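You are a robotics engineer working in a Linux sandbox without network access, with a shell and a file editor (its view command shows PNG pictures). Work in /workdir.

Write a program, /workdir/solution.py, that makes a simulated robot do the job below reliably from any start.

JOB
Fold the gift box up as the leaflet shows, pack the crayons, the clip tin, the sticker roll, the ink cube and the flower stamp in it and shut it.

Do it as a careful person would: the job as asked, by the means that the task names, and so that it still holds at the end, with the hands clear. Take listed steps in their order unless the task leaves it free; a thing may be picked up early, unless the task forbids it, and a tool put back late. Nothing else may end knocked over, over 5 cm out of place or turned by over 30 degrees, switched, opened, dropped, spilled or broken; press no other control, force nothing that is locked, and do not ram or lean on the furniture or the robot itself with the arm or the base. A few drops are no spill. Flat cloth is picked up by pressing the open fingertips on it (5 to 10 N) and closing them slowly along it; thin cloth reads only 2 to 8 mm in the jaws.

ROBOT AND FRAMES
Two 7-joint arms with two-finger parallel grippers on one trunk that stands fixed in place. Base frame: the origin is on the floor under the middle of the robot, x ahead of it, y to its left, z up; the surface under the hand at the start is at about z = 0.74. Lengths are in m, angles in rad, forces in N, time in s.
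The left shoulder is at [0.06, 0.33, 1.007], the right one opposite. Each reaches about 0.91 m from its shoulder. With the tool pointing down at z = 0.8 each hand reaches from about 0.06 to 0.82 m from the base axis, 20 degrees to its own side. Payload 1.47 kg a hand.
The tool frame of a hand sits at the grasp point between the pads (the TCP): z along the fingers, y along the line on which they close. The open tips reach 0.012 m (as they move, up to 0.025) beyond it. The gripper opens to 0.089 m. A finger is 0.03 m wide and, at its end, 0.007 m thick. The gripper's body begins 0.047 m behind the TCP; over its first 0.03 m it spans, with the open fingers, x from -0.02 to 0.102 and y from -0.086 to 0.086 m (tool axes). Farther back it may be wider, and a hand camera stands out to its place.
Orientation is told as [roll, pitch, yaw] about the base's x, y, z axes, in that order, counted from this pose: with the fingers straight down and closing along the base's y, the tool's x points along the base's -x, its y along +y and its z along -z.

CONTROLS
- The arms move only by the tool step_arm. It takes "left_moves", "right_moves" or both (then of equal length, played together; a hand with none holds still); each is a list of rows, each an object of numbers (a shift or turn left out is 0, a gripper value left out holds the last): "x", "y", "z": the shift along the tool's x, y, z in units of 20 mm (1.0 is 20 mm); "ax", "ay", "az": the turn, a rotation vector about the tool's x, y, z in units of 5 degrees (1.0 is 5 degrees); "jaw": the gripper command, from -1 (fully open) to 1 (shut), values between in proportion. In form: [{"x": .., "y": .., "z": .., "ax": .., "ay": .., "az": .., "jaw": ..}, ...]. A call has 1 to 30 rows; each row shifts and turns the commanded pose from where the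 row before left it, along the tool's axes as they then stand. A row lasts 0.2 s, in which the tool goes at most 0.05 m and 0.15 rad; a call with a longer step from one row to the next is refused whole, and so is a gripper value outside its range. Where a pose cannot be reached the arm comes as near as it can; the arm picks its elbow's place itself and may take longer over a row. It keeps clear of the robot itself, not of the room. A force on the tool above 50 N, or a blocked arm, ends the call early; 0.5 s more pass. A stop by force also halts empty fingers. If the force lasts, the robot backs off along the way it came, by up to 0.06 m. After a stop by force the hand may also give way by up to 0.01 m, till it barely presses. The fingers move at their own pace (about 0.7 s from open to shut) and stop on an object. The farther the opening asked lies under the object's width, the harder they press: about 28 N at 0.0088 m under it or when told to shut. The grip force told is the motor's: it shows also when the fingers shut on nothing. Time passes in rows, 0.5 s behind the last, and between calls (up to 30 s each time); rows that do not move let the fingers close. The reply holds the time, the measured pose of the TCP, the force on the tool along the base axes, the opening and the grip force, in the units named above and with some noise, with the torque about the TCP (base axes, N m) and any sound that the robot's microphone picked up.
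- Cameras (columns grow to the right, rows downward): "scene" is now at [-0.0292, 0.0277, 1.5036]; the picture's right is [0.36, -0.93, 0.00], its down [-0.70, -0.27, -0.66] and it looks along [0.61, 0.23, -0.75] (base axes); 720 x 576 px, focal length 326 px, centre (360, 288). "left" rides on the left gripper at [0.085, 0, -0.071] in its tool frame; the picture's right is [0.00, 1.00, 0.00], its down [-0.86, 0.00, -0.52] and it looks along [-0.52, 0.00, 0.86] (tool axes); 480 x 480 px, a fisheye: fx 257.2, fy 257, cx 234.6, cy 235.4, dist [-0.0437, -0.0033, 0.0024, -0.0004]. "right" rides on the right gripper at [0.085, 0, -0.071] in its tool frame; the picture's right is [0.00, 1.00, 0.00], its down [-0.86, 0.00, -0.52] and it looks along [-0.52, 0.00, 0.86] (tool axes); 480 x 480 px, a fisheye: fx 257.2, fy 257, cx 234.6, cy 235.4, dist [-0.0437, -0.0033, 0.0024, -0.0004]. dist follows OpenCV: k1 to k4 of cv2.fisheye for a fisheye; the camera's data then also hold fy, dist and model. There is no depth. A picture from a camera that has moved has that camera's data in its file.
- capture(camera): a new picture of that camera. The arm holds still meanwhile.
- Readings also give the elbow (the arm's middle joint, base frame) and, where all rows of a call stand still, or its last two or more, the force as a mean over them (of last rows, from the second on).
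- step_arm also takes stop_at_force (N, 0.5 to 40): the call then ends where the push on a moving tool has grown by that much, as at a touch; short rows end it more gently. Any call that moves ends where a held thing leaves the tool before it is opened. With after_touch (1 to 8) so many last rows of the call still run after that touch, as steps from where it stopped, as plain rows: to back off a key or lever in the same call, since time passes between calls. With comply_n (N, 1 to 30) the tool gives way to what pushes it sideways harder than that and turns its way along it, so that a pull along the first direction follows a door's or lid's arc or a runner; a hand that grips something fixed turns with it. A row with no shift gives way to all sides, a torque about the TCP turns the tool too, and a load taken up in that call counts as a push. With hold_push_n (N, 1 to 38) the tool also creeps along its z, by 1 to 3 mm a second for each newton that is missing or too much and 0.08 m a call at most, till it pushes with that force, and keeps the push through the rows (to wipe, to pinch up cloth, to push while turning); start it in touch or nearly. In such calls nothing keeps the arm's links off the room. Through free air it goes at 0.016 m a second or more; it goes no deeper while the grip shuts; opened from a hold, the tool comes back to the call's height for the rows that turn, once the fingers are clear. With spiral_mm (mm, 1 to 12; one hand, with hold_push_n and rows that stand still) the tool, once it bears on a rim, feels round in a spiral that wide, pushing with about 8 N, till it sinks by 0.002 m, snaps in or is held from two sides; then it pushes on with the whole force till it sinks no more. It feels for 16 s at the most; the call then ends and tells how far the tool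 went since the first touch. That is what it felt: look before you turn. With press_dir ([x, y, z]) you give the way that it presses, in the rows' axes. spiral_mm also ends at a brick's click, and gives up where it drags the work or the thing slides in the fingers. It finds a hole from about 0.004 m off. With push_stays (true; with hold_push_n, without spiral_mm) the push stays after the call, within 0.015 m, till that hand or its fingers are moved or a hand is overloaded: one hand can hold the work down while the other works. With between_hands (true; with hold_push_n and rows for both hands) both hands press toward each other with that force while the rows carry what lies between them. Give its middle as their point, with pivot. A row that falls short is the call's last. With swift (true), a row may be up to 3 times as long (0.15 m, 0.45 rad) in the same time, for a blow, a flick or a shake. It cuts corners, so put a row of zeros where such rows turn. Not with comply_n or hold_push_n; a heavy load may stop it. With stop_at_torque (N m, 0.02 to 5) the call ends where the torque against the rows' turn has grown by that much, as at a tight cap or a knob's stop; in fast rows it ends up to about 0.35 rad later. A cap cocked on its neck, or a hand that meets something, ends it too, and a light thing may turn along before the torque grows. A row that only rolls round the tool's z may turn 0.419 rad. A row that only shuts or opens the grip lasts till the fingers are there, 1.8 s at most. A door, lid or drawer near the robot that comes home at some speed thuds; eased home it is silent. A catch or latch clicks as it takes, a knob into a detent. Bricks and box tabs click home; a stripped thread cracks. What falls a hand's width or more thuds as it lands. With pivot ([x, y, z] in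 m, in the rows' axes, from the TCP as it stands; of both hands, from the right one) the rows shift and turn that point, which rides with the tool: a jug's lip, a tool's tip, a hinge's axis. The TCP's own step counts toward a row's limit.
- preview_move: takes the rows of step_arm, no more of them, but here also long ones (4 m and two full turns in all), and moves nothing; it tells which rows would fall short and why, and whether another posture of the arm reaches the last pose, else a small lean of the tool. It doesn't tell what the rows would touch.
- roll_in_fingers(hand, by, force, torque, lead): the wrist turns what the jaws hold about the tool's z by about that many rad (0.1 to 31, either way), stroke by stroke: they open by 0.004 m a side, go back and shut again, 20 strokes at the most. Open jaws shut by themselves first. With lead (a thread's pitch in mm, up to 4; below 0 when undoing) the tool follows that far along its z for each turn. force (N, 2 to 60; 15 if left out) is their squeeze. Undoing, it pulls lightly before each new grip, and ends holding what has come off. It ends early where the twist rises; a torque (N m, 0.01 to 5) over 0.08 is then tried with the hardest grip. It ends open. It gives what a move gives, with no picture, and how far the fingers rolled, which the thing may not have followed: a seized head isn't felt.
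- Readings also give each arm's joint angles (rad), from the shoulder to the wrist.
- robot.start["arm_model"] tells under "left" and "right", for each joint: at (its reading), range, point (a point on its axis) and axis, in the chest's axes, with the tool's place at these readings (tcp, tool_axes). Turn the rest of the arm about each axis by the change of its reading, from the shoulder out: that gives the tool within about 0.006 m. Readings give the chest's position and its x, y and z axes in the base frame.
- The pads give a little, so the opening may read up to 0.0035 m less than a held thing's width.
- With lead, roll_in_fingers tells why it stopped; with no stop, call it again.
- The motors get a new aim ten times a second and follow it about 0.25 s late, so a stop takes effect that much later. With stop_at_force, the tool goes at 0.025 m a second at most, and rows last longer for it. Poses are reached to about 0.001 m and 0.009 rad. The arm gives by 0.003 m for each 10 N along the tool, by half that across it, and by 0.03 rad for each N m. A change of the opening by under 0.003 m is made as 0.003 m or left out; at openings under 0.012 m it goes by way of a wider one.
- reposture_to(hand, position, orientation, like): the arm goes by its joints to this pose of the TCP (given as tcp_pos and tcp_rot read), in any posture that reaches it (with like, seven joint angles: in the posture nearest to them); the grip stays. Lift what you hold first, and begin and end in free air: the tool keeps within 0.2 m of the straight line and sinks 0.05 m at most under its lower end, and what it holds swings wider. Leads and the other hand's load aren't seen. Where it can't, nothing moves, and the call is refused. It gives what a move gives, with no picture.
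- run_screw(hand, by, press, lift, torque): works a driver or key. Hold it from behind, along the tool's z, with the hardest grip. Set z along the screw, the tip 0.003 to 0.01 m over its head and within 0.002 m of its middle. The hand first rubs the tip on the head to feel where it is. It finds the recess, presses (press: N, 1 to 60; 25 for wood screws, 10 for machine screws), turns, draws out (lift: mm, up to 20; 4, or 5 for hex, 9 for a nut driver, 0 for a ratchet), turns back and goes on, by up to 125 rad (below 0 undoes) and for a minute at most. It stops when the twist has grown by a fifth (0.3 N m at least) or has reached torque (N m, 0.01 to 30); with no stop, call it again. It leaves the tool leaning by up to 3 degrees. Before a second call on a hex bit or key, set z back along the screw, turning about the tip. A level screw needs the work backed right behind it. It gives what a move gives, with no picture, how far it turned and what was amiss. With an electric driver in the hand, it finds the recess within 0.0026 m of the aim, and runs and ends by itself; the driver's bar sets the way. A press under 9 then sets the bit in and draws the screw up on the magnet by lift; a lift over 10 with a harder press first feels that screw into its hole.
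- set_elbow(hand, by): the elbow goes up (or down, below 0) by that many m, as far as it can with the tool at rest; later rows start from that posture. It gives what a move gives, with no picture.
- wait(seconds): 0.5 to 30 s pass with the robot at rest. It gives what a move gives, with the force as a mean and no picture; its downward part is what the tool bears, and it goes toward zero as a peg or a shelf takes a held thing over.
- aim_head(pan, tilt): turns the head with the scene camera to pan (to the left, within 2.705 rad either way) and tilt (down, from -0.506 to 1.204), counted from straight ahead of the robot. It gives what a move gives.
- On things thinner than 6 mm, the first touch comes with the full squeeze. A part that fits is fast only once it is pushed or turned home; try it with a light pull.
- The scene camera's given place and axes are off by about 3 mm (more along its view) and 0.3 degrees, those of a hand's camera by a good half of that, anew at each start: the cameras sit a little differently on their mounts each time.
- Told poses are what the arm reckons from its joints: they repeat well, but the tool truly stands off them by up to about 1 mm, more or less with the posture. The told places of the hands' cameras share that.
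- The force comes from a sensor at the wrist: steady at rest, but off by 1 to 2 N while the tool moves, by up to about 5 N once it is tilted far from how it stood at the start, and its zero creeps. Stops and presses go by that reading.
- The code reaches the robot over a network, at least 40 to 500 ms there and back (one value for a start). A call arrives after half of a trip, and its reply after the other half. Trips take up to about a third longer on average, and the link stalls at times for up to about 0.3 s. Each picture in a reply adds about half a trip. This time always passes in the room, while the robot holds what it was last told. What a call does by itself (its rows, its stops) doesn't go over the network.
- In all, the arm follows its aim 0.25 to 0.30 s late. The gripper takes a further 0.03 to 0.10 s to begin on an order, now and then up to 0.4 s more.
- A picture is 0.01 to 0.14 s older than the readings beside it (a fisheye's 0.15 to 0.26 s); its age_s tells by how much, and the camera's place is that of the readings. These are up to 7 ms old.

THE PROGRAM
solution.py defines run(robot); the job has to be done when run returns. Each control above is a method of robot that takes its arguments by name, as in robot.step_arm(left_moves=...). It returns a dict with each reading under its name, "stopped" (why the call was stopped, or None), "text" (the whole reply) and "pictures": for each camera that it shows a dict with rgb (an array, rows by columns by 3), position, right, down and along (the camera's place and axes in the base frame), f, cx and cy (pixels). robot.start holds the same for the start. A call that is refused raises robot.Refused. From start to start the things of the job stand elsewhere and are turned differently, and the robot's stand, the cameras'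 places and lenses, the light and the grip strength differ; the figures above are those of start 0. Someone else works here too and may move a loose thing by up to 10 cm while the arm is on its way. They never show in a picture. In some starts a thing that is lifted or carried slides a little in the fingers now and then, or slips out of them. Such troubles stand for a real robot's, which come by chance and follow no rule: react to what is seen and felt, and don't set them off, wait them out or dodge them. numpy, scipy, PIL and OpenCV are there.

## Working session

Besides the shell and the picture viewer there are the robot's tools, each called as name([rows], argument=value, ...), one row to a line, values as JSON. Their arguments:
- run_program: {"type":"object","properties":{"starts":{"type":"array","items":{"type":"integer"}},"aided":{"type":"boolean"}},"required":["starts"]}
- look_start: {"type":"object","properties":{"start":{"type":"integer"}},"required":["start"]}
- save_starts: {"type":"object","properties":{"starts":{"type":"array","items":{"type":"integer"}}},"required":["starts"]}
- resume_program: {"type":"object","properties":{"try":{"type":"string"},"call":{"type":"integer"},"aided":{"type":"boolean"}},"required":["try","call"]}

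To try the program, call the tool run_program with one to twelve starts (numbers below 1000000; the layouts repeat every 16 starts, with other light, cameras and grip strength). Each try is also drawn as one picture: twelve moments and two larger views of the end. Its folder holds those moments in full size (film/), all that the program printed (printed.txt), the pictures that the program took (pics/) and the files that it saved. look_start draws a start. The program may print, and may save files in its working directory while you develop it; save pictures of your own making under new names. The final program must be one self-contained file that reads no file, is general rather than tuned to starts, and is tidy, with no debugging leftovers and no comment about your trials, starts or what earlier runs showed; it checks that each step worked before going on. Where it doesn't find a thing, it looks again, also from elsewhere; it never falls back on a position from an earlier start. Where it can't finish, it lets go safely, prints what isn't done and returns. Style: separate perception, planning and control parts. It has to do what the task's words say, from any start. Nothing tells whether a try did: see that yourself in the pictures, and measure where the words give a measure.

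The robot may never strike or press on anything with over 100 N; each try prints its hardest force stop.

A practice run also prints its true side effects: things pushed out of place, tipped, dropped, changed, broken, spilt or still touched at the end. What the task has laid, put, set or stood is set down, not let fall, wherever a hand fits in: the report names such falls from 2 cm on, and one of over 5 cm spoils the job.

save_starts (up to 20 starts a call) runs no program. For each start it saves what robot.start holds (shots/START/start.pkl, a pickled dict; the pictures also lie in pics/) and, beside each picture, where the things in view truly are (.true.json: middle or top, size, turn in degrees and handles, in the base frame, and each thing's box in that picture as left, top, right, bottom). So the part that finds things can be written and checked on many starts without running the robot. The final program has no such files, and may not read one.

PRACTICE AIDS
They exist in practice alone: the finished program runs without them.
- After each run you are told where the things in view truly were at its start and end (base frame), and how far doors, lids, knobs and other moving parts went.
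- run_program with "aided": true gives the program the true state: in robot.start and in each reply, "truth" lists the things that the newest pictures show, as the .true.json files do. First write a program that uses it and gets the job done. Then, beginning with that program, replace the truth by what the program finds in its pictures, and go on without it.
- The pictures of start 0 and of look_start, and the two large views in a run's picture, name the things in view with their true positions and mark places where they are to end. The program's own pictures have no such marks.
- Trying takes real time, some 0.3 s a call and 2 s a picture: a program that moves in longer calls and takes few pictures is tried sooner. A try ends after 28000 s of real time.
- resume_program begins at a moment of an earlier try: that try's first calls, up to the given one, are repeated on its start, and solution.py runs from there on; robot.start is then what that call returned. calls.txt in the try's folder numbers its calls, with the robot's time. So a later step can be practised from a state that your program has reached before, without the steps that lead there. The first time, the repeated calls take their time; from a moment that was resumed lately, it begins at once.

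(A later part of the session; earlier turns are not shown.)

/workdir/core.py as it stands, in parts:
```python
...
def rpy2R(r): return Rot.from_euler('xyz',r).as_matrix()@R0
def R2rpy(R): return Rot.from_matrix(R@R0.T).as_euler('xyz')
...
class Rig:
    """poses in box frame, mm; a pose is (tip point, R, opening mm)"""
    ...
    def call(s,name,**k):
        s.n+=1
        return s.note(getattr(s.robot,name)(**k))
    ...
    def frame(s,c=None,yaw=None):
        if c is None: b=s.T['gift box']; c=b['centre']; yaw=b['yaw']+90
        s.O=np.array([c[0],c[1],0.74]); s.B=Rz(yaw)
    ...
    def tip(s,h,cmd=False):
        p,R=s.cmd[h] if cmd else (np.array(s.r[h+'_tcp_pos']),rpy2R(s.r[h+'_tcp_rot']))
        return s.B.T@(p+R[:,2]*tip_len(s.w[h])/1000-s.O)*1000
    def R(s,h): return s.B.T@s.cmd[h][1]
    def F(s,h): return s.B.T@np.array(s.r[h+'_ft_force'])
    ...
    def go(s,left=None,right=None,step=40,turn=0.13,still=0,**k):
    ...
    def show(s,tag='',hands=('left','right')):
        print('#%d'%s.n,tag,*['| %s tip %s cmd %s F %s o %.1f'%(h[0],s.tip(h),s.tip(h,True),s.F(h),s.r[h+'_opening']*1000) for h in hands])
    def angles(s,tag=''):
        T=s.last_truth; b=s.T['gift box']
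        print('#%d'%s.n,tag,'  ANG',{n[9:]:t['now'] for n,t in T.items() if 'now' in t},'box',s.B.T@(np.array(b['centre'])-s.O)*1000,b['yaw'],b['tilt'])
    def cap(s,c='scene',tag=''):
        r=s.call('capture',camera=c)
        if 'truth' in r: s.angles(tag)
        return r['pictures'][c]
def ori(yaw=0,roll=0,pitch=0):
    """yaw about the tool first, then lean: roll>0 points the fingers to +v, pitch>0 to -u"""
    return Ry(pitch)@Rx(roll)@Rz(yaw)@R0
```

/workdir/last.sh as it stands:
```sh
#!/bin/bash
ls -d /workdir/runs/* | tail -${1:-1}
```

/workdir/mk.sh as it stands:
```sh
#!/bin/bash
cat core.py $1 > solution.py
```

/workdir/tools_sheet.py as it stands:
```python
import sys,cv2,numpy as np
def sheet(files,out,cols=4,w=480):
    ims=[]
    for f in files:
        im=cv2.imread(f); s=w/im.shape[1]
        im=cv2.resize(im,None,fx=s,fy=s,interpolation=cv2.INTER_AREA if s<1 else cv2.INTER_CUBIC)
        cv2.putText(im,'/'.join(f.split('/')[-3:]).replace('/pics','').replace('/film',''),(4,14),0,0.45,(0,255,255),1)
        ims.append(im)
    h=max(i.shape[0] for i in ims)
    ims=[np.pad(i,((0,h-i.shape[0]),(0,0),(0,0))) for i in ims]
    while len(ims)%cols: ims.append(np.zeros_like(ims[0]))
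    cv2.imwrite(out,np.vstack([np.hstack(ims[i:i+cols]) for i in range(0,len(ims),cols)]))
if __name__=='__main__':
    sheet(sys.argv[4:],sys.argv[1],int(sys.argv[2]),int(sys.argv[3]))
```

run_program(starts=[13], aided=true)

```text
start 13: the program ran to its end; ended at 73 s after 33 calls; force stops 0; side effects: swap is still touched; picture: runs/005_start13/film.png
truly, at the start (base frame, m): gift box middle [0.464, 0.218, 0.741], turned -97.0 degrees; crayons middle [0.618, -0.143, 0.753], turned -122.0 degrees; gift box inside top [0.466, 0.218, 0.743], turned -97.0 degrees; clip tin middle [0.506, -0.033, 0.753], turned -108.0 degrees; sticker roll middle [0.53, -0.148, 0.753], turned -118.0 degrees; ink cube middle [0.464, -0.113, 0.753], turned -124.0 degrees; flower stamp middle [0.572, -0.068, 0.754], turned -110.0 degrees; gift box front wall middle [0.372, 0.229, 0.741], turned to -0.0 degrees (shut 90.0, open 0.0); gift box left side middle [0.477, 0.331, 0.741], turned to 0.0 degrees (shut 90.0, open 0.0); gift box wall top middle [0.347, 0.232, 0.741], turned to -0.0 degrees (shut 90.0, open 0.0); gift box back wall middle [0.557, 0.208, 0.741], turned to -0.0 degrees (shut 90.0, open 0.0); gift box inner wall middle [0.323, 0.234, 0.741], turned to 0.0 degrees (shut 90.0, open 0.0); gift box left front ear middle [0.382, 0.341, 0.741], turned to -0.0 degrees (shut 90.0, open 0.0); gift box right side middle [0.451, 0.106, 0.741], turned to 0.0 degrees (shut 90.0, open 0.0); gift box left back ear middle [0.569, 0.32, 0.741], turned to 0.0 degrees (shut 90.0, open 0.0); gift box right front ear middle [0.357, 0.117, 0.741], turned to -0.0 degrees (shut 90.0, open 0.0)
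truly, at the end (base frame, m): gift box middle [0.465, 0.22, 0.741], turned -96.0 degrees; crayons middle [0.618, -0.143, 0.753], turned -122.0 degrees; gift box inside top [0.467, 0.22, 0.743], turned -96.0 degrees; clip tin middle [0.506, -0.033, 0.753], turned -108.0 degrees; sticker roll middle [0.53, -0.148, 0.753], turned -118.0 degrees; ink cube middle [0.464, -0.113, 0.753], turned -124.0 degrees; flower stamp middle [0.572, -0.068, 0.754], turned -110.0 degrees; gift box left side middle [0.478, 0.332, 0.741], turned to 0.0 degrees (shut 90.0, open 0.0); gift box right side middle [0.453, 0.107, 0.741], turned to 0.1 degrees (shut 90.0, open 0.0); gift box left back ear middle [0.57, 0.322, 0.742], turned to 0.1 degrees (shut 90.0, open 0.0); gift box front wall middle [0.373, 0.23, 0.741], turned to 0.0 degrees (shut 90.0, open 0.0); gift box back wall middle [0.558, 0.209, 0.741], turned to 0.0 degrees (shut 90.0, open 0.0); gift box left front ear middle [0.384, 0.343, 0.742], turned to 0.0 degrees (shut 90.0, open 0.0); gift box right back ear middle [0.545, 0.097, 0.742], turned to 0.0 degrees (shut 90.0, open 0.0); gift box right front ear middle [0.358, 0.118, 0.742], turned to 0.0 degrees (shut 90.0, open 0.0); gift box wall top middle [0.348, 0.233, 0.742], turned to -0.0 degrees (shut 90.0, open 0.0)
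truly, parts that move: gift box front wall turns from 90 (shut) to 0 (open) degrees: -0 at the start, -0 to -0 on the way, 0 at the end; gift box left side turns from 90 (shut) to 0 (open) degrees: 0 at the start, 0 to 0 on the way, 0 at the end; gift box wall top turns from 90 (shut) to 0 (open) degrees: -0 at the start, -0 to -0 on the way, -0 at the end; gift box back wall turns from 90 (shut) to 0 (open) degrees: -0 at the start, -0 to -0 on the way, 0 at the end; gift box inner wall turns from 90 (shut) to 0 (open) degrees: 0 at the start, 0 to 0 on the way, 0 at the end; gift box left front ear turns from 90 (shut) to 0 (open) degrees: -0 at the start, -0 to -0 on the way, 0 at the end; gift box right side turns from 90 (shut) to 0 (open) degrees: 0 at the start, 0 to 0.1 on the way, 0.1 at the end; gift box left back ear turns from 90 (shut) to 0 (open) degrees: 0 at the start, 0 to 0.1 on the way, 0.1 at the end
 -3.6 14.2] o 0.0
0.0
#19 60 | l tip [ -0.1 120.7  33.4] cmd [ -0.  120.6  33.6] F [-0.1 -0.1 -0.5] o 0.0 | r tip [  1.2 -38.2   2.8] cmd [  1.  -38.9   2.6] F [-2.1 -3.5 14.2] o 0.0
0.0
#20 70 | l tip [  0.2 114.4  36.9] cmd [ -0.  114.3  36.8] F [ 0.2 -0.2 -0.3] o 0.0 | r tip [  1.3 -38.2   2.8] cmd [  1.  -38.9   2.6] F [-2.1 -3.5 14.2] o 0.0
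0.0
#21 80 | l tip [  0.2 107.3  38.8] cmd [  0.  107.5  38.7] F [ 0.2 -0.1  0. ] o 0.0 | r tip [  1.3 -38.1   2.8] cmd [  1.  -38.9   2.6] F [-2.  -3.3 14.1] o 0.0
0.0
#22 90 | l tip [-0.3 99.9 39.4] cmd [  0.  100.5  39.4] F [-0.3 -0.  -0.3] o 0.0 | r tip [  1.3 -38.1   2.8] cmd [  1.  -38.9   2.6] F [-1.9 -3.3 14.1] o 0.0
0.0
#23    ANG {'left side': 0.0, 'right side': 0.0, 'front wall': 0.0, 'back wall': 0.0, 'left back ear': 0.1, 'left front ear': 0.0, 'right back ear': 0.0, 'right front ear': 0.0, 'wall top': -0.0} box [0.7 2.1 1. ] -96.0 0
#24 80 | l tip [  0.3 107.6  38.9] cmd [ -0.  108.   38.7] F [ 0.  -0.3 -0.2] o 0.0 | r tip [  1.4 -38.    2.8] cmd [  1.  -38.9   2.6] F [-1.8 -3.  14. ] o 0.0
0.0
#25 70 | l tip [ -0.  114.8  37.3] cmd [  0.  115.2  36.8] F [ 0.  -0.2 -0.1] o 0.0 | r tip [  1.4 -38.    2.8] cmd [  1.  -38.9   2.6] F [-1.8 -3.  14.1] o 0.0
0.0
#26 60 | l tip [  0.3 121.9  33.4] cmd [  0.  121.8  33.6] F [-0.5 -0.2  0.1] o 0.0 | r tip [  1.4 -38.    2.7] cmd [  1.  -38.9   2.6] F [-1.8 -3.3 15.3] o 0.0
0.0
#27 50 | l tip [ -0.1 127.5  30.5] cmd [ -0.  127.8  30.2] F [-0.2 -0.   0.1] o 0.0 | r tip [  1.4 -38.    2.7] cmd [  1.  -38.9   2.6] F [-1.9 -3.6 15.3] o 0.0
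0.0
#28 40 | l tip [ -0.1 132.9  25.5] cmd [  0.  133.   25.7] F [ 0.3 -0.5 -0.1] o 0.0 | r tip [  1.4 -37.9   2.7] cmd [  1.  -38.9   2.6] F [-1.9 -3.4 15.3] o 0.0
0.0
#29 30 | l tip [  0.1 136.9  20.3] cmd [ -0.  137.1  20.4] F [-0.1  0.2 -0.1] o 0.0 | r tip [  1.5 -37.8   2.7] cmd [  1.  -38.9   2.6] F [-1.8 -3.3 15.5] o 0.0
0.0
#30 20 | l tip [ -0.3 139.6  14.9] cmd [ -0.  140.   14.4] F [-0.1 -0.2  0.3] o 0.0 | r tip [  1.5 -37.8   2.7] cmd [  1.  -38.9   2.6] F [-1.7 -3.2 15.2] o 0.0
0.0
#31    ANG {'left side': 0.0, 'right side': 0.1, 'left back ear': 0.1, 'front wall': 0.0, 'back wall': 0.0, 'left front ear': 0.0, 'right back ear': 0.0, 'right front ear': 0.0, 'wall top': -0.0} box [0.7 2.1 1. ] -96.0 0
#33    ANG {'left side': 0.0, 'right side': 0.1, 'left back ear': 0.1, 'front wall': 0.0, 'back wall': 0.0, 'left front ear': 0.0, 'right back ear': 0.0, 'right front ear': 0.0, 'wall top': -0.0} box [0.7 2.1 1. ] -96.0 0
```

```bash
cd /workdir; cut -c1-220 $(./last.sh)/printed.txt | head -42
```

```text
#4 hold | l tip [ -0.  147.7   0.8] cmd [ -0.  148.    0.8] F [-0.2 -0.3 -0.4] o 0.0 | r tip [  1.  -38.9   2.6] cmd [  1.  -38.9   2.6] F [-3.4 -5.4 15.2] o 0.0
#4    ANG {'left side': 0.0, 'right side': 0.0, 'left back ear': 0.0, 'left front ear': -0.0, 'front wall': 0.0, 'back wall': 0.0, 'right back ear': 0.0, 'right front ear': 0.0, 'wall top': -0.0} box [0.9 1.1 1. ] -97.0 
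#5 144 | l tip [  0.  144.    1.2] cmd [ -0.  144.    0.8] F [0.6 0.2 0. ] o 0.0 | r tip [  1.1 -38.9   2.6] cmd [  1.  -38.9   2.6] F [-3.3 -5.1 15.1] o 0.0
#6 142 | l tip [  0.3 141.7   1.5] cmd [  0.  142.    0.8] F [ 0.4 -0.1  0.8] o 0.0 | r tip [  1.  -38.8   2.6] cmd [  1.  -38.9   2.6] F [-3.  -4.7 14.9] o 0.0
#7 141 | l tip [  0.3 141.7   1.6] cmd [ -0.  141.    0.8] F [0.6 0.5 2.4] o 0.0 | r tip [  1.  -38.8   2.6] cmd [  1.  -38.9   2.6] F [-2.9 -4.7 14.8] o 0.0
#8 140 | l tip [  0.2 141.2   2. ] cmd [ -0.  140.    0.8] F [0.1 1.7 3.3] o 0.0 | r tip [  1.1 -38.8   2.6] cmd [  1.  -38.9   2.6] F [-2.9 -4.6 14.8] o 0.0
#9 139 | l tip [  0.4 140.3   2.6] cmd [  0.  139.    0.8] F [-0.2  2.4  3.9] o 0.0 | r tip [  1.1 -38.7   2.6] cmd [  1.  -38.9   2.6] F [-2.9 -4.7 14.8] o 0.0
#10 138 | l tip [  0.5 139.6   2.3] cmd [  0.  138.    0.8] F [-0.7  3.   5. ] o 0.0 | r tip [  1.1 -38.7   2.6] cmd [  1.  -38.9   2.6] F [-2.9 -4.7 14.6] o 0.0
#10    ANG {'left side': -0.0, 'right side': 0.0, 'left back ear': 0.1, 'left front ear': 0.0, 'front wall': 0.0, 'back wall': 0.0, 'right back ear': 0.0, 'right front ear': 0.0, 'wall top': -0.0} box [0.9 1.1 1. ] -96.0
#11 3 | l tip [ -0.2 139.5   3.7] cmd [  0.  139.7   3.4] F [ 0.  -0.2  0. ] o 0.0 | r tip [  1.1 -38.7   2.6] cmd [  1.  -38.9   2.6] F [-2.9 -4.6 14.7] o 0.0
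0.0
#12 6 | l tip [ -0.4 139.7   5.6] cmd [ -0.  139.6   5.4] F [ 0.  -0.2 -0.5] o 0.0 | r tip [  1.2 -38.6   2.6] cmd [  1.  -38.9   2.6] F [-2.9 -4.5 14.7] o 0.0
0.0
#13 10 | l tip [  0.7 139.4   8.3] cmd [ -0.  139.3   8. ] F [ 0.1 -0.2 -0.6] o 0.0 | r tip [  1.2 -38.6   2.6] cmd [  1.  -38.9   2.6] F [-2.7 -4.3 14.6] o 0.0
0.0
#14 15 | l tip [  0.1 138.8  11.2] cmd [  0.  138.6  11.3] F [ 0.1 -0.4 -0.4] o 0.0 | r tip [  1.2 -38.5   2.6] cmd [  1.  -38.9   2.6] F [-2.6 -4.1 14.5] o 0.0
0.0
#15 20 | l tip [ -0.  137.5  14. ] cmd [ -0.  137.7  14.4] F [-0.2 -0.2 -0.3] o 0.0 | r tip [  1.3 -38.4   2.6] cmd [  1.  -38.9   2.6] F [-2.5 -4.  14.5] o 0.0
0.0
#16 30 | l tip [ -0.2 135.   20.4] cmd [ -0.  134.9  20.4] F [-0.1 -0.  -0.9] o 0.0 | r tip [  1.3 -38.3   2.6] cmd [  1.  -38.9   2.6] F [-2.3 -3.9 14.4] o 0.0
0.0
#17 40 | l tip [  0.1 131.2  25.2] cmd [ -0.  131.1  25.7] F [ 0.3  0.3 -0.6] o 0.0 | r tip [  1.4 -38.3   2.6] cmd [  1.  -38.9   2.6] F [-2.3 -3.7 14.2] o 0.0
0.0
#18 50 | l tip [ -0.1 126.4  30. ] cmd [  0.  126.2  30.2] F [-0.3  0.1 -0.1] o 0.0 | r tip [  1.2 -38.2   2.7] cmd [  1.  -38.9   2.6] F [-2.2 -3.6 14.2] o 0.0
0.0
#19 60 | l tip [ -0.1 120.7  33.4] cmd [ -0.  120.6  33.6] F [-0.1 -0.1 -0.5] o 0.0 | r tip [  1.2 -38.2   2.8] cmd [  1.  -38.9   2.6] F [-2.1 -3.5 14.2] o 0.0
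0.0
#20 70 | l tip [  0.2 114.4  36.9] cmd [ -0.  114.3  36.8] F [ 0.2 -0.2 -0.3] o 0.0 | r tip [  1.3 -38.2   2.8] cmd [  1.  -38.9   2.6] F [-2.1 -3.5 14.2] o 0.0
0.0
#21 80 | l tip [  0.2 107.3  38.8] cmd [  0.  107.5  38.7] F [ 0.2 -0.1  0. ] o 0.0 | r tip [  1.3 -38.1   2.8] cmd [  1.  -38.9   2.6] F [-2.  -3.3 14.1] o 0.0
0.0
#22 90 | l tip [-0.3 99.9 39.4] cmd [  0.  100.5  39.4] F [-0.3 -0.  -0.3] o 0.0 | r tip [  1.3 -38.1   2.8] cmd [  1.  -38.9   2.6] F [-1.9 -3.3 14.1] o 0.0
0.0
#23    ANG {'left side': 0.0, 'right side': 0.0, 'front wall': 0.0, 'back wall': 0.0, 'left back ear': 0.1, 'left front ear': 0.0, 'right back ear': 0.0, 'right front ear': 0.0, 'wall top': -0.0} box [0.7 2.1 1. ] -96.0 
#24 80 | l tip [  0.3 107.6  38.9] cmd [ -0.  108.   38.7] F [ 0.  -0.3 -0.2] o 0.0 | r tip [  1.4 -38.    2.8] cmd [  1.  -38.9   2.6] F [-1.8 -3.  14. ] o 0.0
0.0
#25 70 | l tip [ -0.  114.8  37.3] cmd [  0.  115.2  36.8] F [ 0.  -0.2 -0.1] o 0.0 | r tip [  1.4 -38.    2.8] cmd [  1.  -38.9   2.6] F [-1.8 -3.  14.1] o 0.0
0.0
#26 60 | l tip [  0.3 121.9  33.4] cmd [  0.  121.8  33.6] F [-0.5 -0.2  0.1] o 0.0 | r tip [  1.4 -38.    2.7] cmd [  1.  -38.9   2.6] F [-1.8 -3.3 15.3] o 0.0
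0.0
#27 50 | l tip [ -0.1 127.5  30.5] cmd [ -0.  127.8  30.2] F [-0.2 -0.   0.1] o 0.0 | r tip [  1.4 -38.    2.7] cmd [  1.  -38.9   2.6] F [-1.9 -3.6 15.3] o 0.0
0.0
```

```bash
cd /workdir; cat > e3.py <<'E'
def run(robot):
    g=Rig(robot); g.frame()
    P=np.array([-80,230,0.])
    g.go(left=(P+[0,0,60],ori(0,0),0))
    for ro,pi in ((0,0),(-10,0),(-20,0),(-30,0),(-40,0),(-50,0),(0,10),(0,20),(0,35),(0,-15)):
        h=7*abs(np.sin(np.radians(ro)))+15*abs(np.sin(np.radians(pi)))
        g.go(left=[(P+[0,0,20],),(P+[0,0,20],ori(0,ro,pi)),(P+[0,0,h+3],)])
        g.go(left=(P+[0,0,-10],),step=0.7,stop_at_force=2)
        g.go(left=(g.tip('left')+[0,0,-1],),still=2); g.show((ro,pi,round(h,1)),['left']); print(np.degrees(R2rpy(g.B.T@rpy2R(g.r['left_tcp_rot']))))
    g.go(left=[(P+[0,0,60],),((0,60,100),ori(0,-30))],right=[((0,-100,200),),((0,-30,100),ori(0,30),89)])
    g.cap('right')
    g.go(left=((-10,30,75),ori(0,-45)),right=((20,-30,100),ori(-45,30)))
    g.cap('right'); g.cap('left')
    g.go(left=((-10,50,55),ori(0,-45),40))
    g.cap('right'); g.cap('left')
E
./mk.sh e3.py
```

```text
(no output)
```

run_program(starts=[13], aided=true)

```text
start 13: the program ran to its end; ended at 80 s after 39 calls; force stops 0; side effects: none; picture: runs/006_start13/film.png
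truly, at the start (base frame, m): gift box middle [0.464, 0.218, 0.741], turned -97.0 degrees; crayons middle [0.618, -0.143, 0.753], turned -122.0 degrees; gift box inside top [0.466, 0.218, 0.743], turned -97.0 degrees; clip tin middle [0.506, -0.033, 0.753], turned -108.0 degrees; sticker roll middle [0.53, -0.148, 0.753], turned -118.0 degrees; ink cube middle [0.464, -0.113, 0.753], turned -124.0 degrees; flower stamp middle [0.572, -0.068, 0.754], turned -110.0 degrees; gift box front wall middle [0.372, 0.229, 0.741], turned to -0.0 degrees (shut 90.0, open 0.0); gift box left side middle [0.477, 0.331, 0.741], turned to 0.0 degrees (shut 90.0, open 0.0); gift box wall top middle [0.347, 0.232, 0.741], turned to -0.0 degrees (shut 90.0, open 0.0); gift box back wall middle [0.557, 0.208, 0.741], turned to -0.0 degrees (shut 90.0, open 0.0); gift box inner wall middle [0.323, 0.234, 0.741], turned to 0.0 degrees (shut 90.0, open 0.0); gift box left front ear middle [0.382, 0.341, 0.741], turned to -0.0 degrees (shut 90.0, open 0.0); gift box right side middle [0.451, 0.106, 0.741], turned to 0.0 degrees (shut 90.0, open 0.0); gift box left back ear middle [0.569, 0.32, 0.741], turned to 0.0 degrees (shut 90.0, open 0.0); gift box right front ear middle [0.357, 0.117, 0.741], turned to -0.0 degrees (shut 90.0, open 0.0)
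truly, at the end (base frame, m): gift box middle [0.464, 0.218, 0.741], turned -97.0 degrees; crayons middle [0.618, -0.143, 0.753], turned -122.0 degrees; gift box inside top [0.466, 0.218, 0.743], turned -97.0 degrees; clip tin middle [0.506, -0.033, 0.753], turned -108.0 degrees; sticker roll middle [0.53, -0.148, 0.753], turned -118.0 degrees; ink cube middle [0.464, -0.113, 0.753], turned -124.0 degrees; flower stamp middle [0.572, -0.068, 0.754], turned -110.0 degrees; gift box left side middle [0.477, 0.331, 0.741], turned to 0.0 degrees (shut 90.0, open 0.0); gift box left front ear middle [0.382, 0.341, 0.741], turned to -0.0 degrees (shut 90.0, open 0.0); gift box front wall middle [0.372, 0.229, 0.741], turned to -0.0 degrees (shut 90.0, open 0.0); gift box left back ear middle [0.569, 0.32, 0.741], turned to 0.0 degrees (shut 90.0, open 0.0); gift box right side middle [0.451, 0.106, 0.741], turned to 0.0 degrees (shut 90.0, open 0.0); gift box back wall middle [0.557, 0.208, 0.741], turned to -0.0 degrees (shut 90.0, open 0.0); gift box wall top middle [0.347, 0.232, 0.741], turned to -0.0 degrees (shut 90.0, open 0.0); gift box right back ear middle [0.543, 0.095, 0.741], turned to 0.0 degrees (shut 90.0, open 0.0); gift box inner wall middle [0.323, 0.234, 0.741], turned to 0.0 degrees (shut 90.0, open 0.0)
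truly, parts that move: gift box front wall turns from 90 (shut) to 0 (open) degrees: -0 at the start, -0 to -0 on the way, -0 at the end; gift box left side turns from 90 (shut) to 0 (open) degrees: 0 at the start, 0 to 0 on the way, 0 at the end; gift box wall top turns from 90 (shut) to 0 (open) degrees: -0 at the start, -0 to -0 on the way, -0 at the end; gift box back wall turns from 90 (shut) to 0 (open) degrees: -0 at the start, -0 to -0 on the way, -0 at the end; gift box inner wall turns from 90 (shut) to 0 (open) degrees: 0 at the start, 0 to 0 on the way, 0 at the end; gift box left front ear turns from 90 (shut) to 0 (open) degrees: -0 at the start, -0 to -0 on the way, -0 at the end; gift box right side turns from 90 (shut) to 0 (open) degrees: 0 at the start, 0 to 0 on the way, 0 at the end; gift box left back ear turns from 90 (shut) to 0 (open) degrees: 0 at the start, 0 to 0 on the way, 0 at the end
s was asked; the commanded pose now lies on the row's line, as far along as the tool got
#19 (-50, 0, np.float64(5.4)) | l tip [-79.6 228.    4.8] cmd [-79.6 228.    3.8] F [-0.6 -0.2  2.5] o 0.0
[-49.7   0.7   0.6]
   stopped 21 stopped in row 6 (left hand): the force on the tool changed by as much as was asked; the commanded pose now lies on the row's line, as far along as the tool got
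#22 (0, 10, np.float64(2.6)) | l tip [-79.7 229.8   2.7] cmd [-79.6 229.7   1.8] F [-0.8 -0.6  2.6] o 0.0
[0.  9.9 0. ]
   stopped 24 stopped in row 6 (left hand): the force on the tool changed by as much as was asked; the commanded pose now lies on the row's line, as far along as the tool got
#25 (0, 20, np.float64(5.1)) | l tip [-80.  230.3   5.4] cmd [-80.  230.3   4.4] F [-1.3 -0.3  2.4] o 0.0
[-0.1 20.   0.1]
   stopped 27 stopped in row 6 (left hand): the force on the tool changed by as much as was asked; the commanded pose now lies on the row's line, as far along as the tool got
#28 (0, 35, np.float64(8.6)) | l tip [-80.6 230.5   8.9] cmd [-80.6 230.5   8. ] F [-0.7  0.3  2.3] o 0.0
[ 0.1 35.3 -0.2]
   stopped 30 stopped in row 6 (left hand): the force on the tool changed by as much as was asked; the commanded pose now lies on the row's line, as far along as the tool got
#31 (0, -15, np.float64(3.9)) | l tip [-79.4 229.6   4.2] cmd [-79.4 229.5   3.2] F [ 0.  -0.4  2.1] o 0.0
[ -0.  -15.1   0.1]
#33    ANG {'left side': 0.0, 'right side': 0.0, 'front wall': -0.0, 'back wall': -0.0, 'left back ear': 0.0, 'left front ear': -0.0, 'right back ear': 0.0, 'right front ear': -0.0, 'wall top': -0.0} box [0. 0. 1.] -97.0 0
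#35    ANG {'left side': 0.0, 'front wall': -0.0, 'right side': 0.0, 'back wall': -0.0, 'left front ear': -0.0, 'wall top': -0.0, 'left back ear': 0.0, 'right back ear': 0.0, 'inner wall': 0.0} box [0. 0. 1.] -97.0 0
#36    ANG {'left side': 0.0, 'front wall': -0.0, 'right side': 0.0, 'back wall': -0.0, 'left front ear': -0.0, 'wall top': -0.0, 'left back ear': 0.0, 'right back ear': 0.0, 'inner wall': 0.0} box [0. 0. 1.] -97.0 0
#38    ANG {'left side': 0.0, 'left front ear': -0.0, 'front wall': -0.0, 'left back ear': 0.0, 'right side': 0.0, 'back wall': -0.0, 'wall top': -0.0, 'right back ear': 0.0, 'inner wall': 0.0} box [0. 0. 1.] -97.0 0
#39    ANG {'left side': 0.0, 'left front ear': -0.0, 'front wall': -0.0, 'left back ear': 0.0, 'right side': 0.0, 'back wall': -0.0, 'wall top': -0.0, 'right back ear': 0.0, 'inner wall': 0.0} box [0. 0. 1.] -97.0 0
```

```bash
cd /workdir; grep -v 'stopped\|ANG' $(./last.sh)/printed.txt | cut -c1-220 | head -42;  python3 tools_sheet.py tmp/s.png 3 660 $(ls $(./last.sh)/pics/*.png | tail -5)
```

```text
#4 (0, 0, np.float64(0.0)) | l tip [-79.6 230.1   0. ] cmd [-79.6 230.   -0.9] F [-1.  -0.2  2.5] o 0.0
[ 0.1  0.1 -0.2]
#7 (-10, 0, np.float64(1.2)) | l tip [-80.1 230.7   0.9] cmd [-80.1 230.7  -0.1] F [-0.6 -0.2  2.6] o 0.0
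[-9.9 -0.2  0.3]
#10 (-20, 0, np.float64(2.4)) | l tip [-80.2 229.4   1.6] cmd [-80.3 229.4   0.6] F [-0.7  0.1  2.4] o 0.0
[-20.   -0.1  -0.2]
#13 (-30, 0, np.float64(3.5)) | l tip [-79.6 229.7   2.2] cmd [-79.7 229.7   1.2] F [-0.8 -0.5  2.8] o 0.0
[-30.   -0.1   0. ]
#16 (-40, 0, np.float64(4.5)) | l tip [-79.8 229.4   3.1] cmd [-79.8 229.4   2.1] F [-0.7 -0.4  2. ] o 0.0
[-40.    0.2   0.1]
   !! 17 left off by 6.7 ['left hand out of reach, approached as far as the arm can: row 4 (row 4: joint 2, 7 at its end (1 is at the shoulder); short by 0.007 m and 0.0 rad)', "left joints allow a turn about the tool's 
#19 (-50, 0, np.float64(5.4)) | l tip [-79.6 228.    4.8] cmd [-79.6 228.    3.8] F [-0.6 -0.2  2.5] o 0.0
[-49.7   0.7   0.6]
#22 (0, 10, np.float64(2.6)) | l tip [-79.7 229.8   2.7] cmd [-79.6 229.7   1.8] F [-0.8 -0.6  2.6] o 0.0
[0.  9.9 0. ]
#25 (0, 20, np.float64(5.1)) | l tip [-80.  230.3   5.4] cmd [-80.  230.3   4.4] F [-1.3 -0.3  2.4] o 0.0
[-0.1 20.   0.1]
#28 (0, 35, np.float64(8.6)) | l tip [-80.6 230.5   8.9] cmd [-80.6 230.5   8. ] F [-0.7  0.3  2.3] o 0.0
[ 0.1 35.3 -0.2]
#31 (0, -15, np.float64(3.9)) | l tip [-79.4 229.6   4.2] cmd [-79.4 229.5   3.2] F [ 0.  -0.4  2.1] o 0.0
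[ -0.  -15.1   0.1]
```

View /workdir/tmp/s.png

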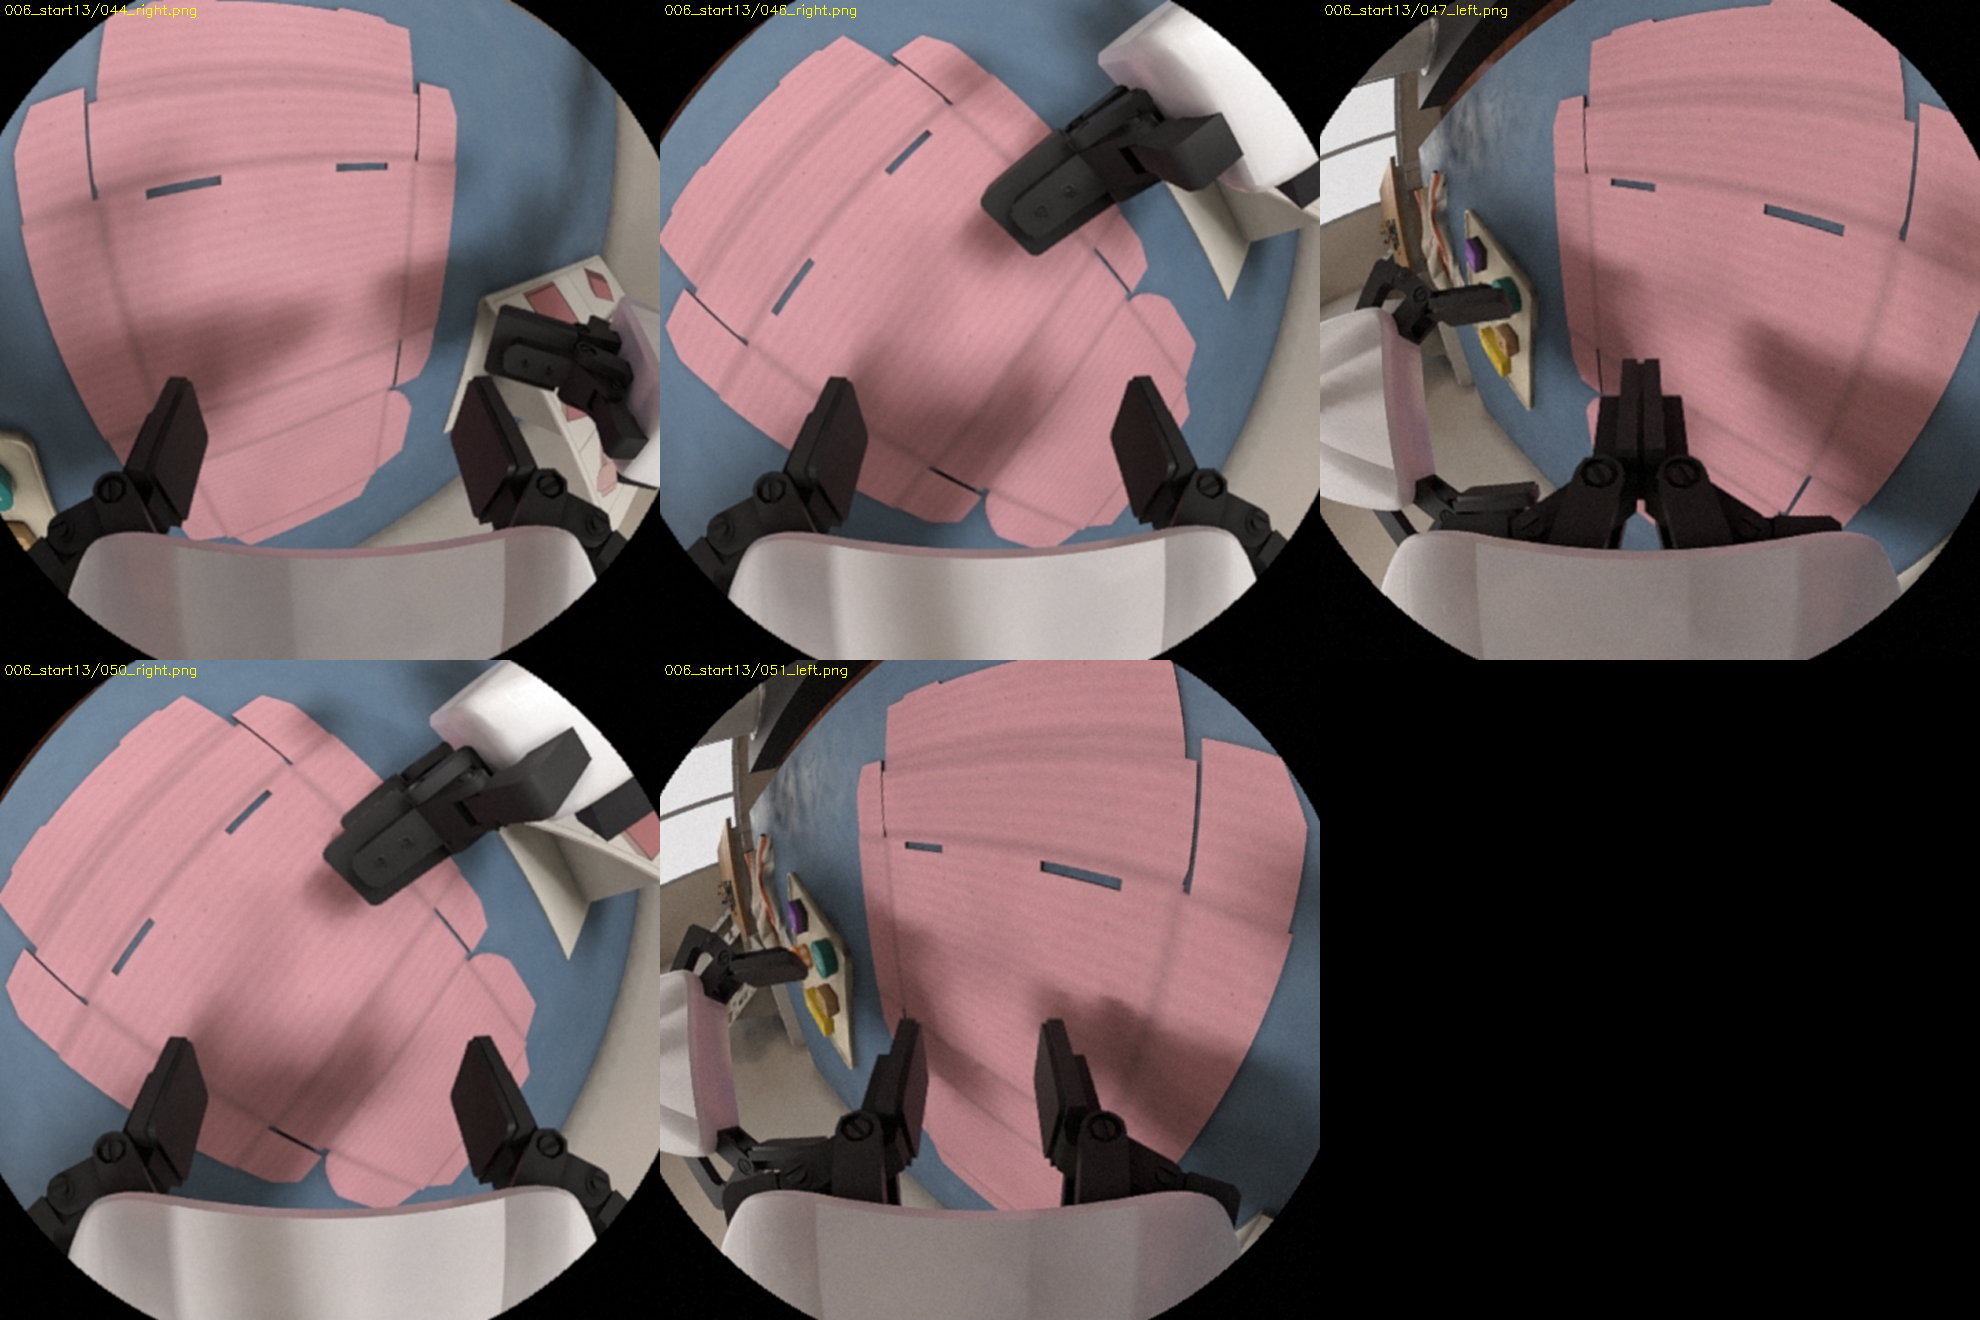

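```bash
cd /workdir; cat > e2.py <<'E'
def run(robot):
    g=Rig(robot); g.frame()
    W=70; R=ori(0,-12); off=-R@np.array([0,W/2,0])   # tip centre from the outer pad's edge
    def padat(v,z): return (np.array([0,v,z])+off,R,W)
    g.go(left=padat(145,60),right=((0,-50,60),ori(0,5),0))
    g.go(left=padat(142,5),right=((0,-50,8),))
    g.go(left=padat(142,0.8),right=((0,-50,3),))
    g.go(right=(g.tip('right',1),),still=4,hold_push_n=15,push_stays=True); g.show('hold'); g.angles()
    L=43; hv=91.5+g.tip('right')[1]+50
    for v in (2,0,-1,-2,-3):
        g.go(left=padat(hv+L+v,0.8),step=2,still=2); g.show(v); 
    g.angles()
    def at(th,press=2.5):
        t=np.radians(th)
        return padat(hv+L*np.cos(t)-press*np.cos(t)+1.4*np.sin(t),max(0.8,1.4+L*np.sin(t)-min(5,th/12)))
    for th in (3,6,10,15,20,30,40,50,60,70,80,90):
        g.go(left=at(th),step=2,still=2); g.show(th,['left']); print(g.T['gift box left side']['now'])
    g.cap('right')
    for th in (80,70,60,50,40,30,20):
        g.go(left=at(th,0),step=2,still=2); g.show(th,['left']);  print(g.T['gift box left side']['now'])
    g.cap('right')
    g.call('wait',seconds=10); g.cap('right')
E
./mk.sh e2.py
```

```text
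(no output)
```

run_program(starts=[13], aided=true)

```text
start 13: the program ran to its end; ended at 72 s after 32 calls; force stops 0; side effects: swap is still touched; picture: runs/007_start13/film.png
truly, at the start (base frame, m): gift box middle [0.464, 0.218, 0.741], turned -97.0 degrees; crayons middle [0.618, -0.143, 0.753], turned -122.0 degrees; gift box inside top [0.466, 0.218, 0.743], turned -97.0 degrees; clip tin middle [0.506, -0.033, 0.753], turned -108.0 degrees; sticker roll middle [0.53, -0.148, 0.753], turned -118.0 degrees; ink cube middle [0.464, -0.113, 0.753], turned -124.0 degrees; flower stamp middle [0.572, -0.068, 0.754], turned -110.0 degrees; gift box front wall middle [0.372, 0.229, 0.741], turned to -0.0 degrees (shut 90.0, open 0.0); gift box left side middle [0.477, 0.331, 0.741], turned to 0.0 degrees (shut 90.0, open 0.0); gift box wall top middle [0.347, 0.232, 0.741], turned to -0.0 degrees (shut 90.0, open 0.0); gift box back wall middle [0.557, 0.208, 0.741], turned to -0.0 degrees (shut 90.0, open 0.0); gift box inner wall middle [0.323, 0.234, 0.741], turned to 0.0 degrees (shut 90.0, open 0.0); gift box left front ear middle [0.382, 0.341, 0.741], turned to -0.0 degrees (shut 90.0, open 0.0); gift box right side middle [0.451, 0.106, 0.741], turned to 0.0 degrees (shut 90.0, open 0.0); gift box left back ear middle [0.569, 0.32, 0.741], turned to 0.0 degrees (shut 90.0, open 0.0); gift box right front ear middle [0.357, 0.117, 0.741], turned to -0.0 degrees (shut 90.0, open 0.0)
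truly, at the end (base frame, m): gift box middle [0.466, 0.22, 0.741], turned -97.0 degrees; crayons middle [0.618, -0.143, 0.753], turned -122.0 degrees; gift box inside top [0.468, 0.22, 0.743], turned -97.0 degrees; clip tin middle [0.506, -0.033, 0.753], turned -108.0 degrees; sticker roll middle [0.53, -0.148, 0.753], turned -118.0 degrees; ink cube middle [0.464, -0.113, 0.753], turned -124.0 degrees; flower stamp middle [0.572, -0.068, 0.754], turned -110.0 degrees; gift box left side middle [0.479, 0.333, 0.742], turned to 0.0 degrees (shut 90.0, open 0.0); gift box right side middle [0.453, 0.108, 0.741], turned to 0.1 degrees (shut 90.0, open 0.0); gift box left back ear middle [0.571, 0.322, 0.742], turned to 0.0 degrees (shut 90.0, open 0.0); gift box left front ear middle [0.384, 0.343, 0.742], turned to -0.0 degrees (shut 90.0, open 0.0); gift box front wall middle [0.373, 0.231, 0.742], turned to 0.0 degrees (shut 90.0, open 0.0); gift box back wall middle [0.559, 0.21, 0.741], turned to 0.0 degrees (shut 90.0, open 0.0); gift box right back ear middle [0.545, 0.097, 0.742], turned to 0.0 degrees (shut 90.0, open 0.0); gift box right front ear middle [0.358, 0.119, 0.742], turned to 0.0 degrees (shut 90.0, open 0.0); gift box wall top middle [0.349, 0.234, 0.742], turned to -0.0 degrees (shut 90.0, open 0.0)
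truly, parts that move: gift box front wall turns from 90 (shut) to 0 (open) degrees: -0 at the start, -0 to -0 on the way, 0 at the end; gift box left side turns from 90 (shut) to 0 (open) degrees: 0 at the start, 0 to 7.7 on the way, 0 at the end; gift box wall top turns from 90 (shut) to 0 (open) degrees: -0 at the start, -0 to -0 on the way, -0 at the end; gift box back wall turns from 90 (shut) to 0 (open) degrees: -0 at the start, -0 to -0 on the way, 0 at the end; gift box inner wall turns from 90 (shut) to 0 (open) degrees: 0 at the start, 0 to 0 on the way, 0 at the end; gift box left front ear turns from 90 (shut) to 0 (open) degrees: -0 at the start, -0 to -0 on the way, -0 at the end; gift box right side turns from 90 (shut) to 0 (open) degrees: 0 at the start, 0 to 0.1 on the way, 0.1 at the end; gift box left back ear turns from 90 (shut) to 0 (open) degrees: 0 at the start, 0 to 0 on the way, 0 at the end
F [-2.4 -4.4 14.4] o 0.0
#9    ANG {'left side': 0.1, 'right side': 0.0, 'left back ear': 0.0, 'left front ear': -0.0, 'front wall': 0.0, 'back wall': 0.0, 'right back ear': 0.0, 'right front ear': 0.0, 'wall top': -0.0} box [0.9 1.1 1. ] -97.0 0
#10 3 | l tip [  0.  101.6  10.5] cmd [-0.  98.9 10.7] F [ 0.6  4.5 -1.2] o 69.6
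2.4
#11 6 | l tip [  0.2 101.4  12. ] cmd [ 0.  98.8 12.7] F [ 0.6  4.2 -1.5] o 69.6
4.3
#12 10 | l tip [  0.1 101.2  14.6] cmd [ 0.  98.5 15.3] F [ 0.6  3.7 -2.3] o 69.6
7.7
#13 15 | l tip [ 0.1 97.6 18.8] cmd [-0.  97.8 18.6] F [-0.2 -0.2 -0.4] o 68.8
0.0
#14 20 | l tip [-0.1 97.2 22. ] cmd [ 0.  96.9 21.7] F [ 0.2 -0.2 -0.1] o 68.8
0.0
#15 30 | l tip [-0.  94.4 27.9] cmd [ 0.  94.1 27.7] F [ 0.  -0.4 -0.2] o 68.8
0.0
#16 40 | l tip [ 0.1 90.6 33.4] cmd [ 0.  90.3 33. ] F [ 0.   0.  -0.6] o 68.8
0.0
#17 50 | l tip [ 0.3 85.2 37.2] cmd [-0.  85.5 37.5] F [ 0.1 -0.5  0. ] o 68.8
0.0
#18 60 | l tip [ 0.4 79.5 41.1] cmd [ 0.  79.8 40.9] F [-0.1  0.2 -0.3] o 68.8
0.0
#19 70 | l tip [ 0.1 73.6 44.3] cmd [ 0.  73.5 44.1] F [ 0.1  0.1 -0.4] o 68.8
0.0
#20 80 | l tip [ 0.5 66.3 46.1] cmd [-0.  66.8 46. ] F [-0.2  0.2 -0.5] o 68.8
0.0
#21 90 | l tip [-0.  59.9 46.5] cmd [-0.  59.8 46.7] F [ 0.2  0.2 -0.5] o 68.8
0.0
#22    ANG {'right side': 0.1, 'left side': 0.0, 'front wall': 0.0, 'back wall': 0.0, 'right back ear': 0.0, 'right front ear': 0.0, 'left back ear': 0.0, 'left front ear': -0.0, 'wall top': -0.0} box [1.7 2.2 1. ] -97.0 0
#23 80 | l tip [ 0.6 67.3 46.1] cmd [ 0.  67.2 46. ] F [-0.4 -0.6 -0.4] o 68.8
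0.0
#24 70 | l tip [ 0.1 74.7 44.3] cmd [-0.  74.4 44.1] F [ 0.2 -0.2 -0.2] o 68.8
0.0
#25 60 | l tip [-0.1 81.1 40.9] cmd [-0.  81.1 40.9] F [-0.3 -0.2  0. ] o 68.8
0.0
#26 50 | l tip [ 0.2 86.7 37.9] cmd [ 0.  87.1 37.5] F [-0.4 -0.   0. ] o 68.8
0.0
#27 40 | l tip [ 0.1 92.5 33.7] cmd [-0.  92.2 33. ] F [ 0.  -0.2  0.4] o 68.8
0.0
#28 30 | l tip [-0.  96.8 27.7] cmd [ 0.  96.3 27.7] F [-0.7 -0.4  0.3] o 68.8
0.0
#29 20 | l tip [ 0.1 99.1 22.2] cmd [ 0.  99.2 21.7] F [-0.2 -0.3  0.1] o 68.8
0.0
#30    ANG {'left side': 0.0, 'right side': 0.1, 'left back ear': 0.0, 'left front ear': -0.0, 'front wall': 0.0, 'back wall': 0.0, 'right back ear': 0.0, 'right front ear': 0.0, 'wall top': -0.0} box [1.7 2.2 1. ] -97.0 0
#32    ANG {'left side': 0.0, 'right side': 0.1, 'left back ear': 0.0, 'left front ear': -0.0, 'front wall': 0.0, 'back wall': 0.0, 'right back ear': 0.0, 'right front ear': 0.0, 'wall top': -0.0} box [1.7 2.2 1. ] -97.0 0
```

```bash
cd /workdir; cut -c1-200 $(./last.sh)/printed.txt | head -24
```

```text
#4 hold | l tip [  0.  108.4   9. ] cmd [  0.  107.8   8.1] F [ 0.2 -0.2  2.2] o 69.1 | r tip [  1.  -48.9   2.6] cmd [  1.  -48.9   2.6] F [-2.5 -4.7 14.5] o 0.0
#4    ANG {'left side': 0.0, 'right side': 0.0, 'left back ear': 0.0, 'left front ear': -0.0, 'front wall': 0.0, 'back wall': 0.0, 'right back ear': 0.0, 'right front ear': 0.0, 'wall top': 0.0} box [
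#5 2 | l tip [  0.4 104.5   8.7] cmd [ -0.  103.4   8.1] F [-0.1  1.7  2.3] o 69.1 | r tip [  1.  -48.8   2.6] cmd [  1.  -48.9   2.6] F [-2.5 -4.5 14.4] o 0.0
#6 0 | l tip [  0.  102.4   9. ] cmd [  0.  101.4   8.1] F [-0.8  1.2  2.7] o 69.1 | r tip [  1.1 -48.8   2.6] cmd [  1.  -48.9   2.6] F [-2.5 -4.3 14.4] o 0.0
#7 -1 | l tip [  0.1 102.1   8.9] cmd [ -0.  100.4   8.1] F [-0.1  2.4  2.3] o 69.6 | r tip [  1.1 -48.8   2.6] cmd [  1.  -48.9   2.6] F [-2.4 -4.3 14.4] o 0.0
#8 -2 | l tip [  0.1 101.9   9. ] cmd [-0.  99.4  8.1] F [0.2 4.1 0.1] o 69.6 | r tip [  1.1 -48.7   2.6] cmd [  1.  -48.9   2.6] F [-2.4 -4.4 14.3] o 0.0
#9 -3 | l tip [  0.3 101.5   8.7] cmd [ 0.  98.4  8.1] F [-0.2  5.4  0. ] o 70.1 | r tip [  1.1 -48.7   2.6] cmd [  1.  -48.9   2.6] F [-2.4 -4.4 14.4] o 0.0
#9    ANG {'left side': 0.1, 'right side': 0.0, 'left back ear': 0.0, 'left front ear': -0.0, 'front wall': 0.0, 'back wall': 0.0, 'right back ear': 0.0, 'right front ear': 0.0, 'wall top': -0.0} box 
#10 3 | l tip [  0.  101.6  10.5] cmd [-0.  98.9 10.7] F [ 0.6  4.5 -1.2] o 69.6
2.4
#11 6 | l tip [  0.2 101.4  12. ] cmd [ 0.  98.8 12.7] F [ 0.6  4.2 -1.5] o 69.6
4.3
#12 10 | l tip [  0.1 101.2  14.6] cmd [ 0.  98.5 15.3] F [ 0.6  3.7 -2.3] o 69.6
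7.7
#13 15 | l tip [ 0.1 97.6 18.8] cmd [-0.  97.8 18.6] F [-0.2 -0.2 -0.4] o 68.8
0.0
#14 20 | l tip [-0.1 97.2 22. ] cmd [ 0.  96.9 21.7] F [ 0.2 -0.2 -0.1] o 68.8
0.0
#15 30 | l tip [-0.  94.4 27.9] cmd [ 0.  94.1 27.7] F [ 0.  -0.4 -0.2] o 68.8
0.0
#16 40 | l tip [ 0.1 90.6 33.4] cmd [ 0.  90.3 33. ] F [ 0.   0.  -0.6] o 68.8
0.0
#17 50 | l tip [ 0.3 85.2 37.2] cmd [-0.  85.5 37.5] F [ 0.1 -0.5  0. ] o 68.8
0.0
```

```bash
cd /workdir; cat > e2.py <<'E'
def run(robot):
    g=Rig(robot); g.frame()
    W=30; R=ori(0,-8); off=-R@np.array([0,W/2,0])   # tip centre from the outer pad's edge
    def padat(v,z): return (np.array([0,v,z])+off,R,W)
    g.go(left=padat(145,60),right=((0,-10,60),ori(0,12),0))
    g.go(left=padat(142,5),right=((0,-10,8),))
    g.go(left=padat(142,1),right=((0,-10,3.5),))
    g.go(right=(g.tip('right',1),),still=6,hold_push_n=25,push_stays=True); g.show('hold'); g.angles()
    L=43; hv=91.5+g.tip('right')[1]+10
    for v in (2,-2,-5):
        g.go(left=padat(hv+L+v,1),step=2,still=2); g.show(v); 
    g.angles()
    def at(th,press=5):
        t=np.radians(th)
        return padat(hv+(L-press)*np.cos(t)+1.4*np.sin(t),max(1,1.4+(L-press)*np.sin(t)))
    def rep(th):
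        a=g.T['gift box left side']['now']; F=g.F('left'); p=g.tip('left')-off
        r=p[1:]-[hv,1.4]
        print(th,'ang',a,'pad',p,'F',F,'M %.0f'%(-(r[0]*F[2]-r[1]*F[1])),'tilt',g.T['gift box']['tilt'],g.tip('right'))
    for th in (3,6,10,15,20,25,30,40,50,60,70,80,90):
        g.go(left=at(th),step=2,still=2); rep(th)
    g.cap('right')
    for th in (85,80,70,60,50,40,30,20):
        g.go(left=at(th),step=2,still=2); rep(th)
    g.cap('right')
    g.call('wait',seconds=10); g.cap('right')
E
./mk.sh e2.py
```

```text
(no output)
```

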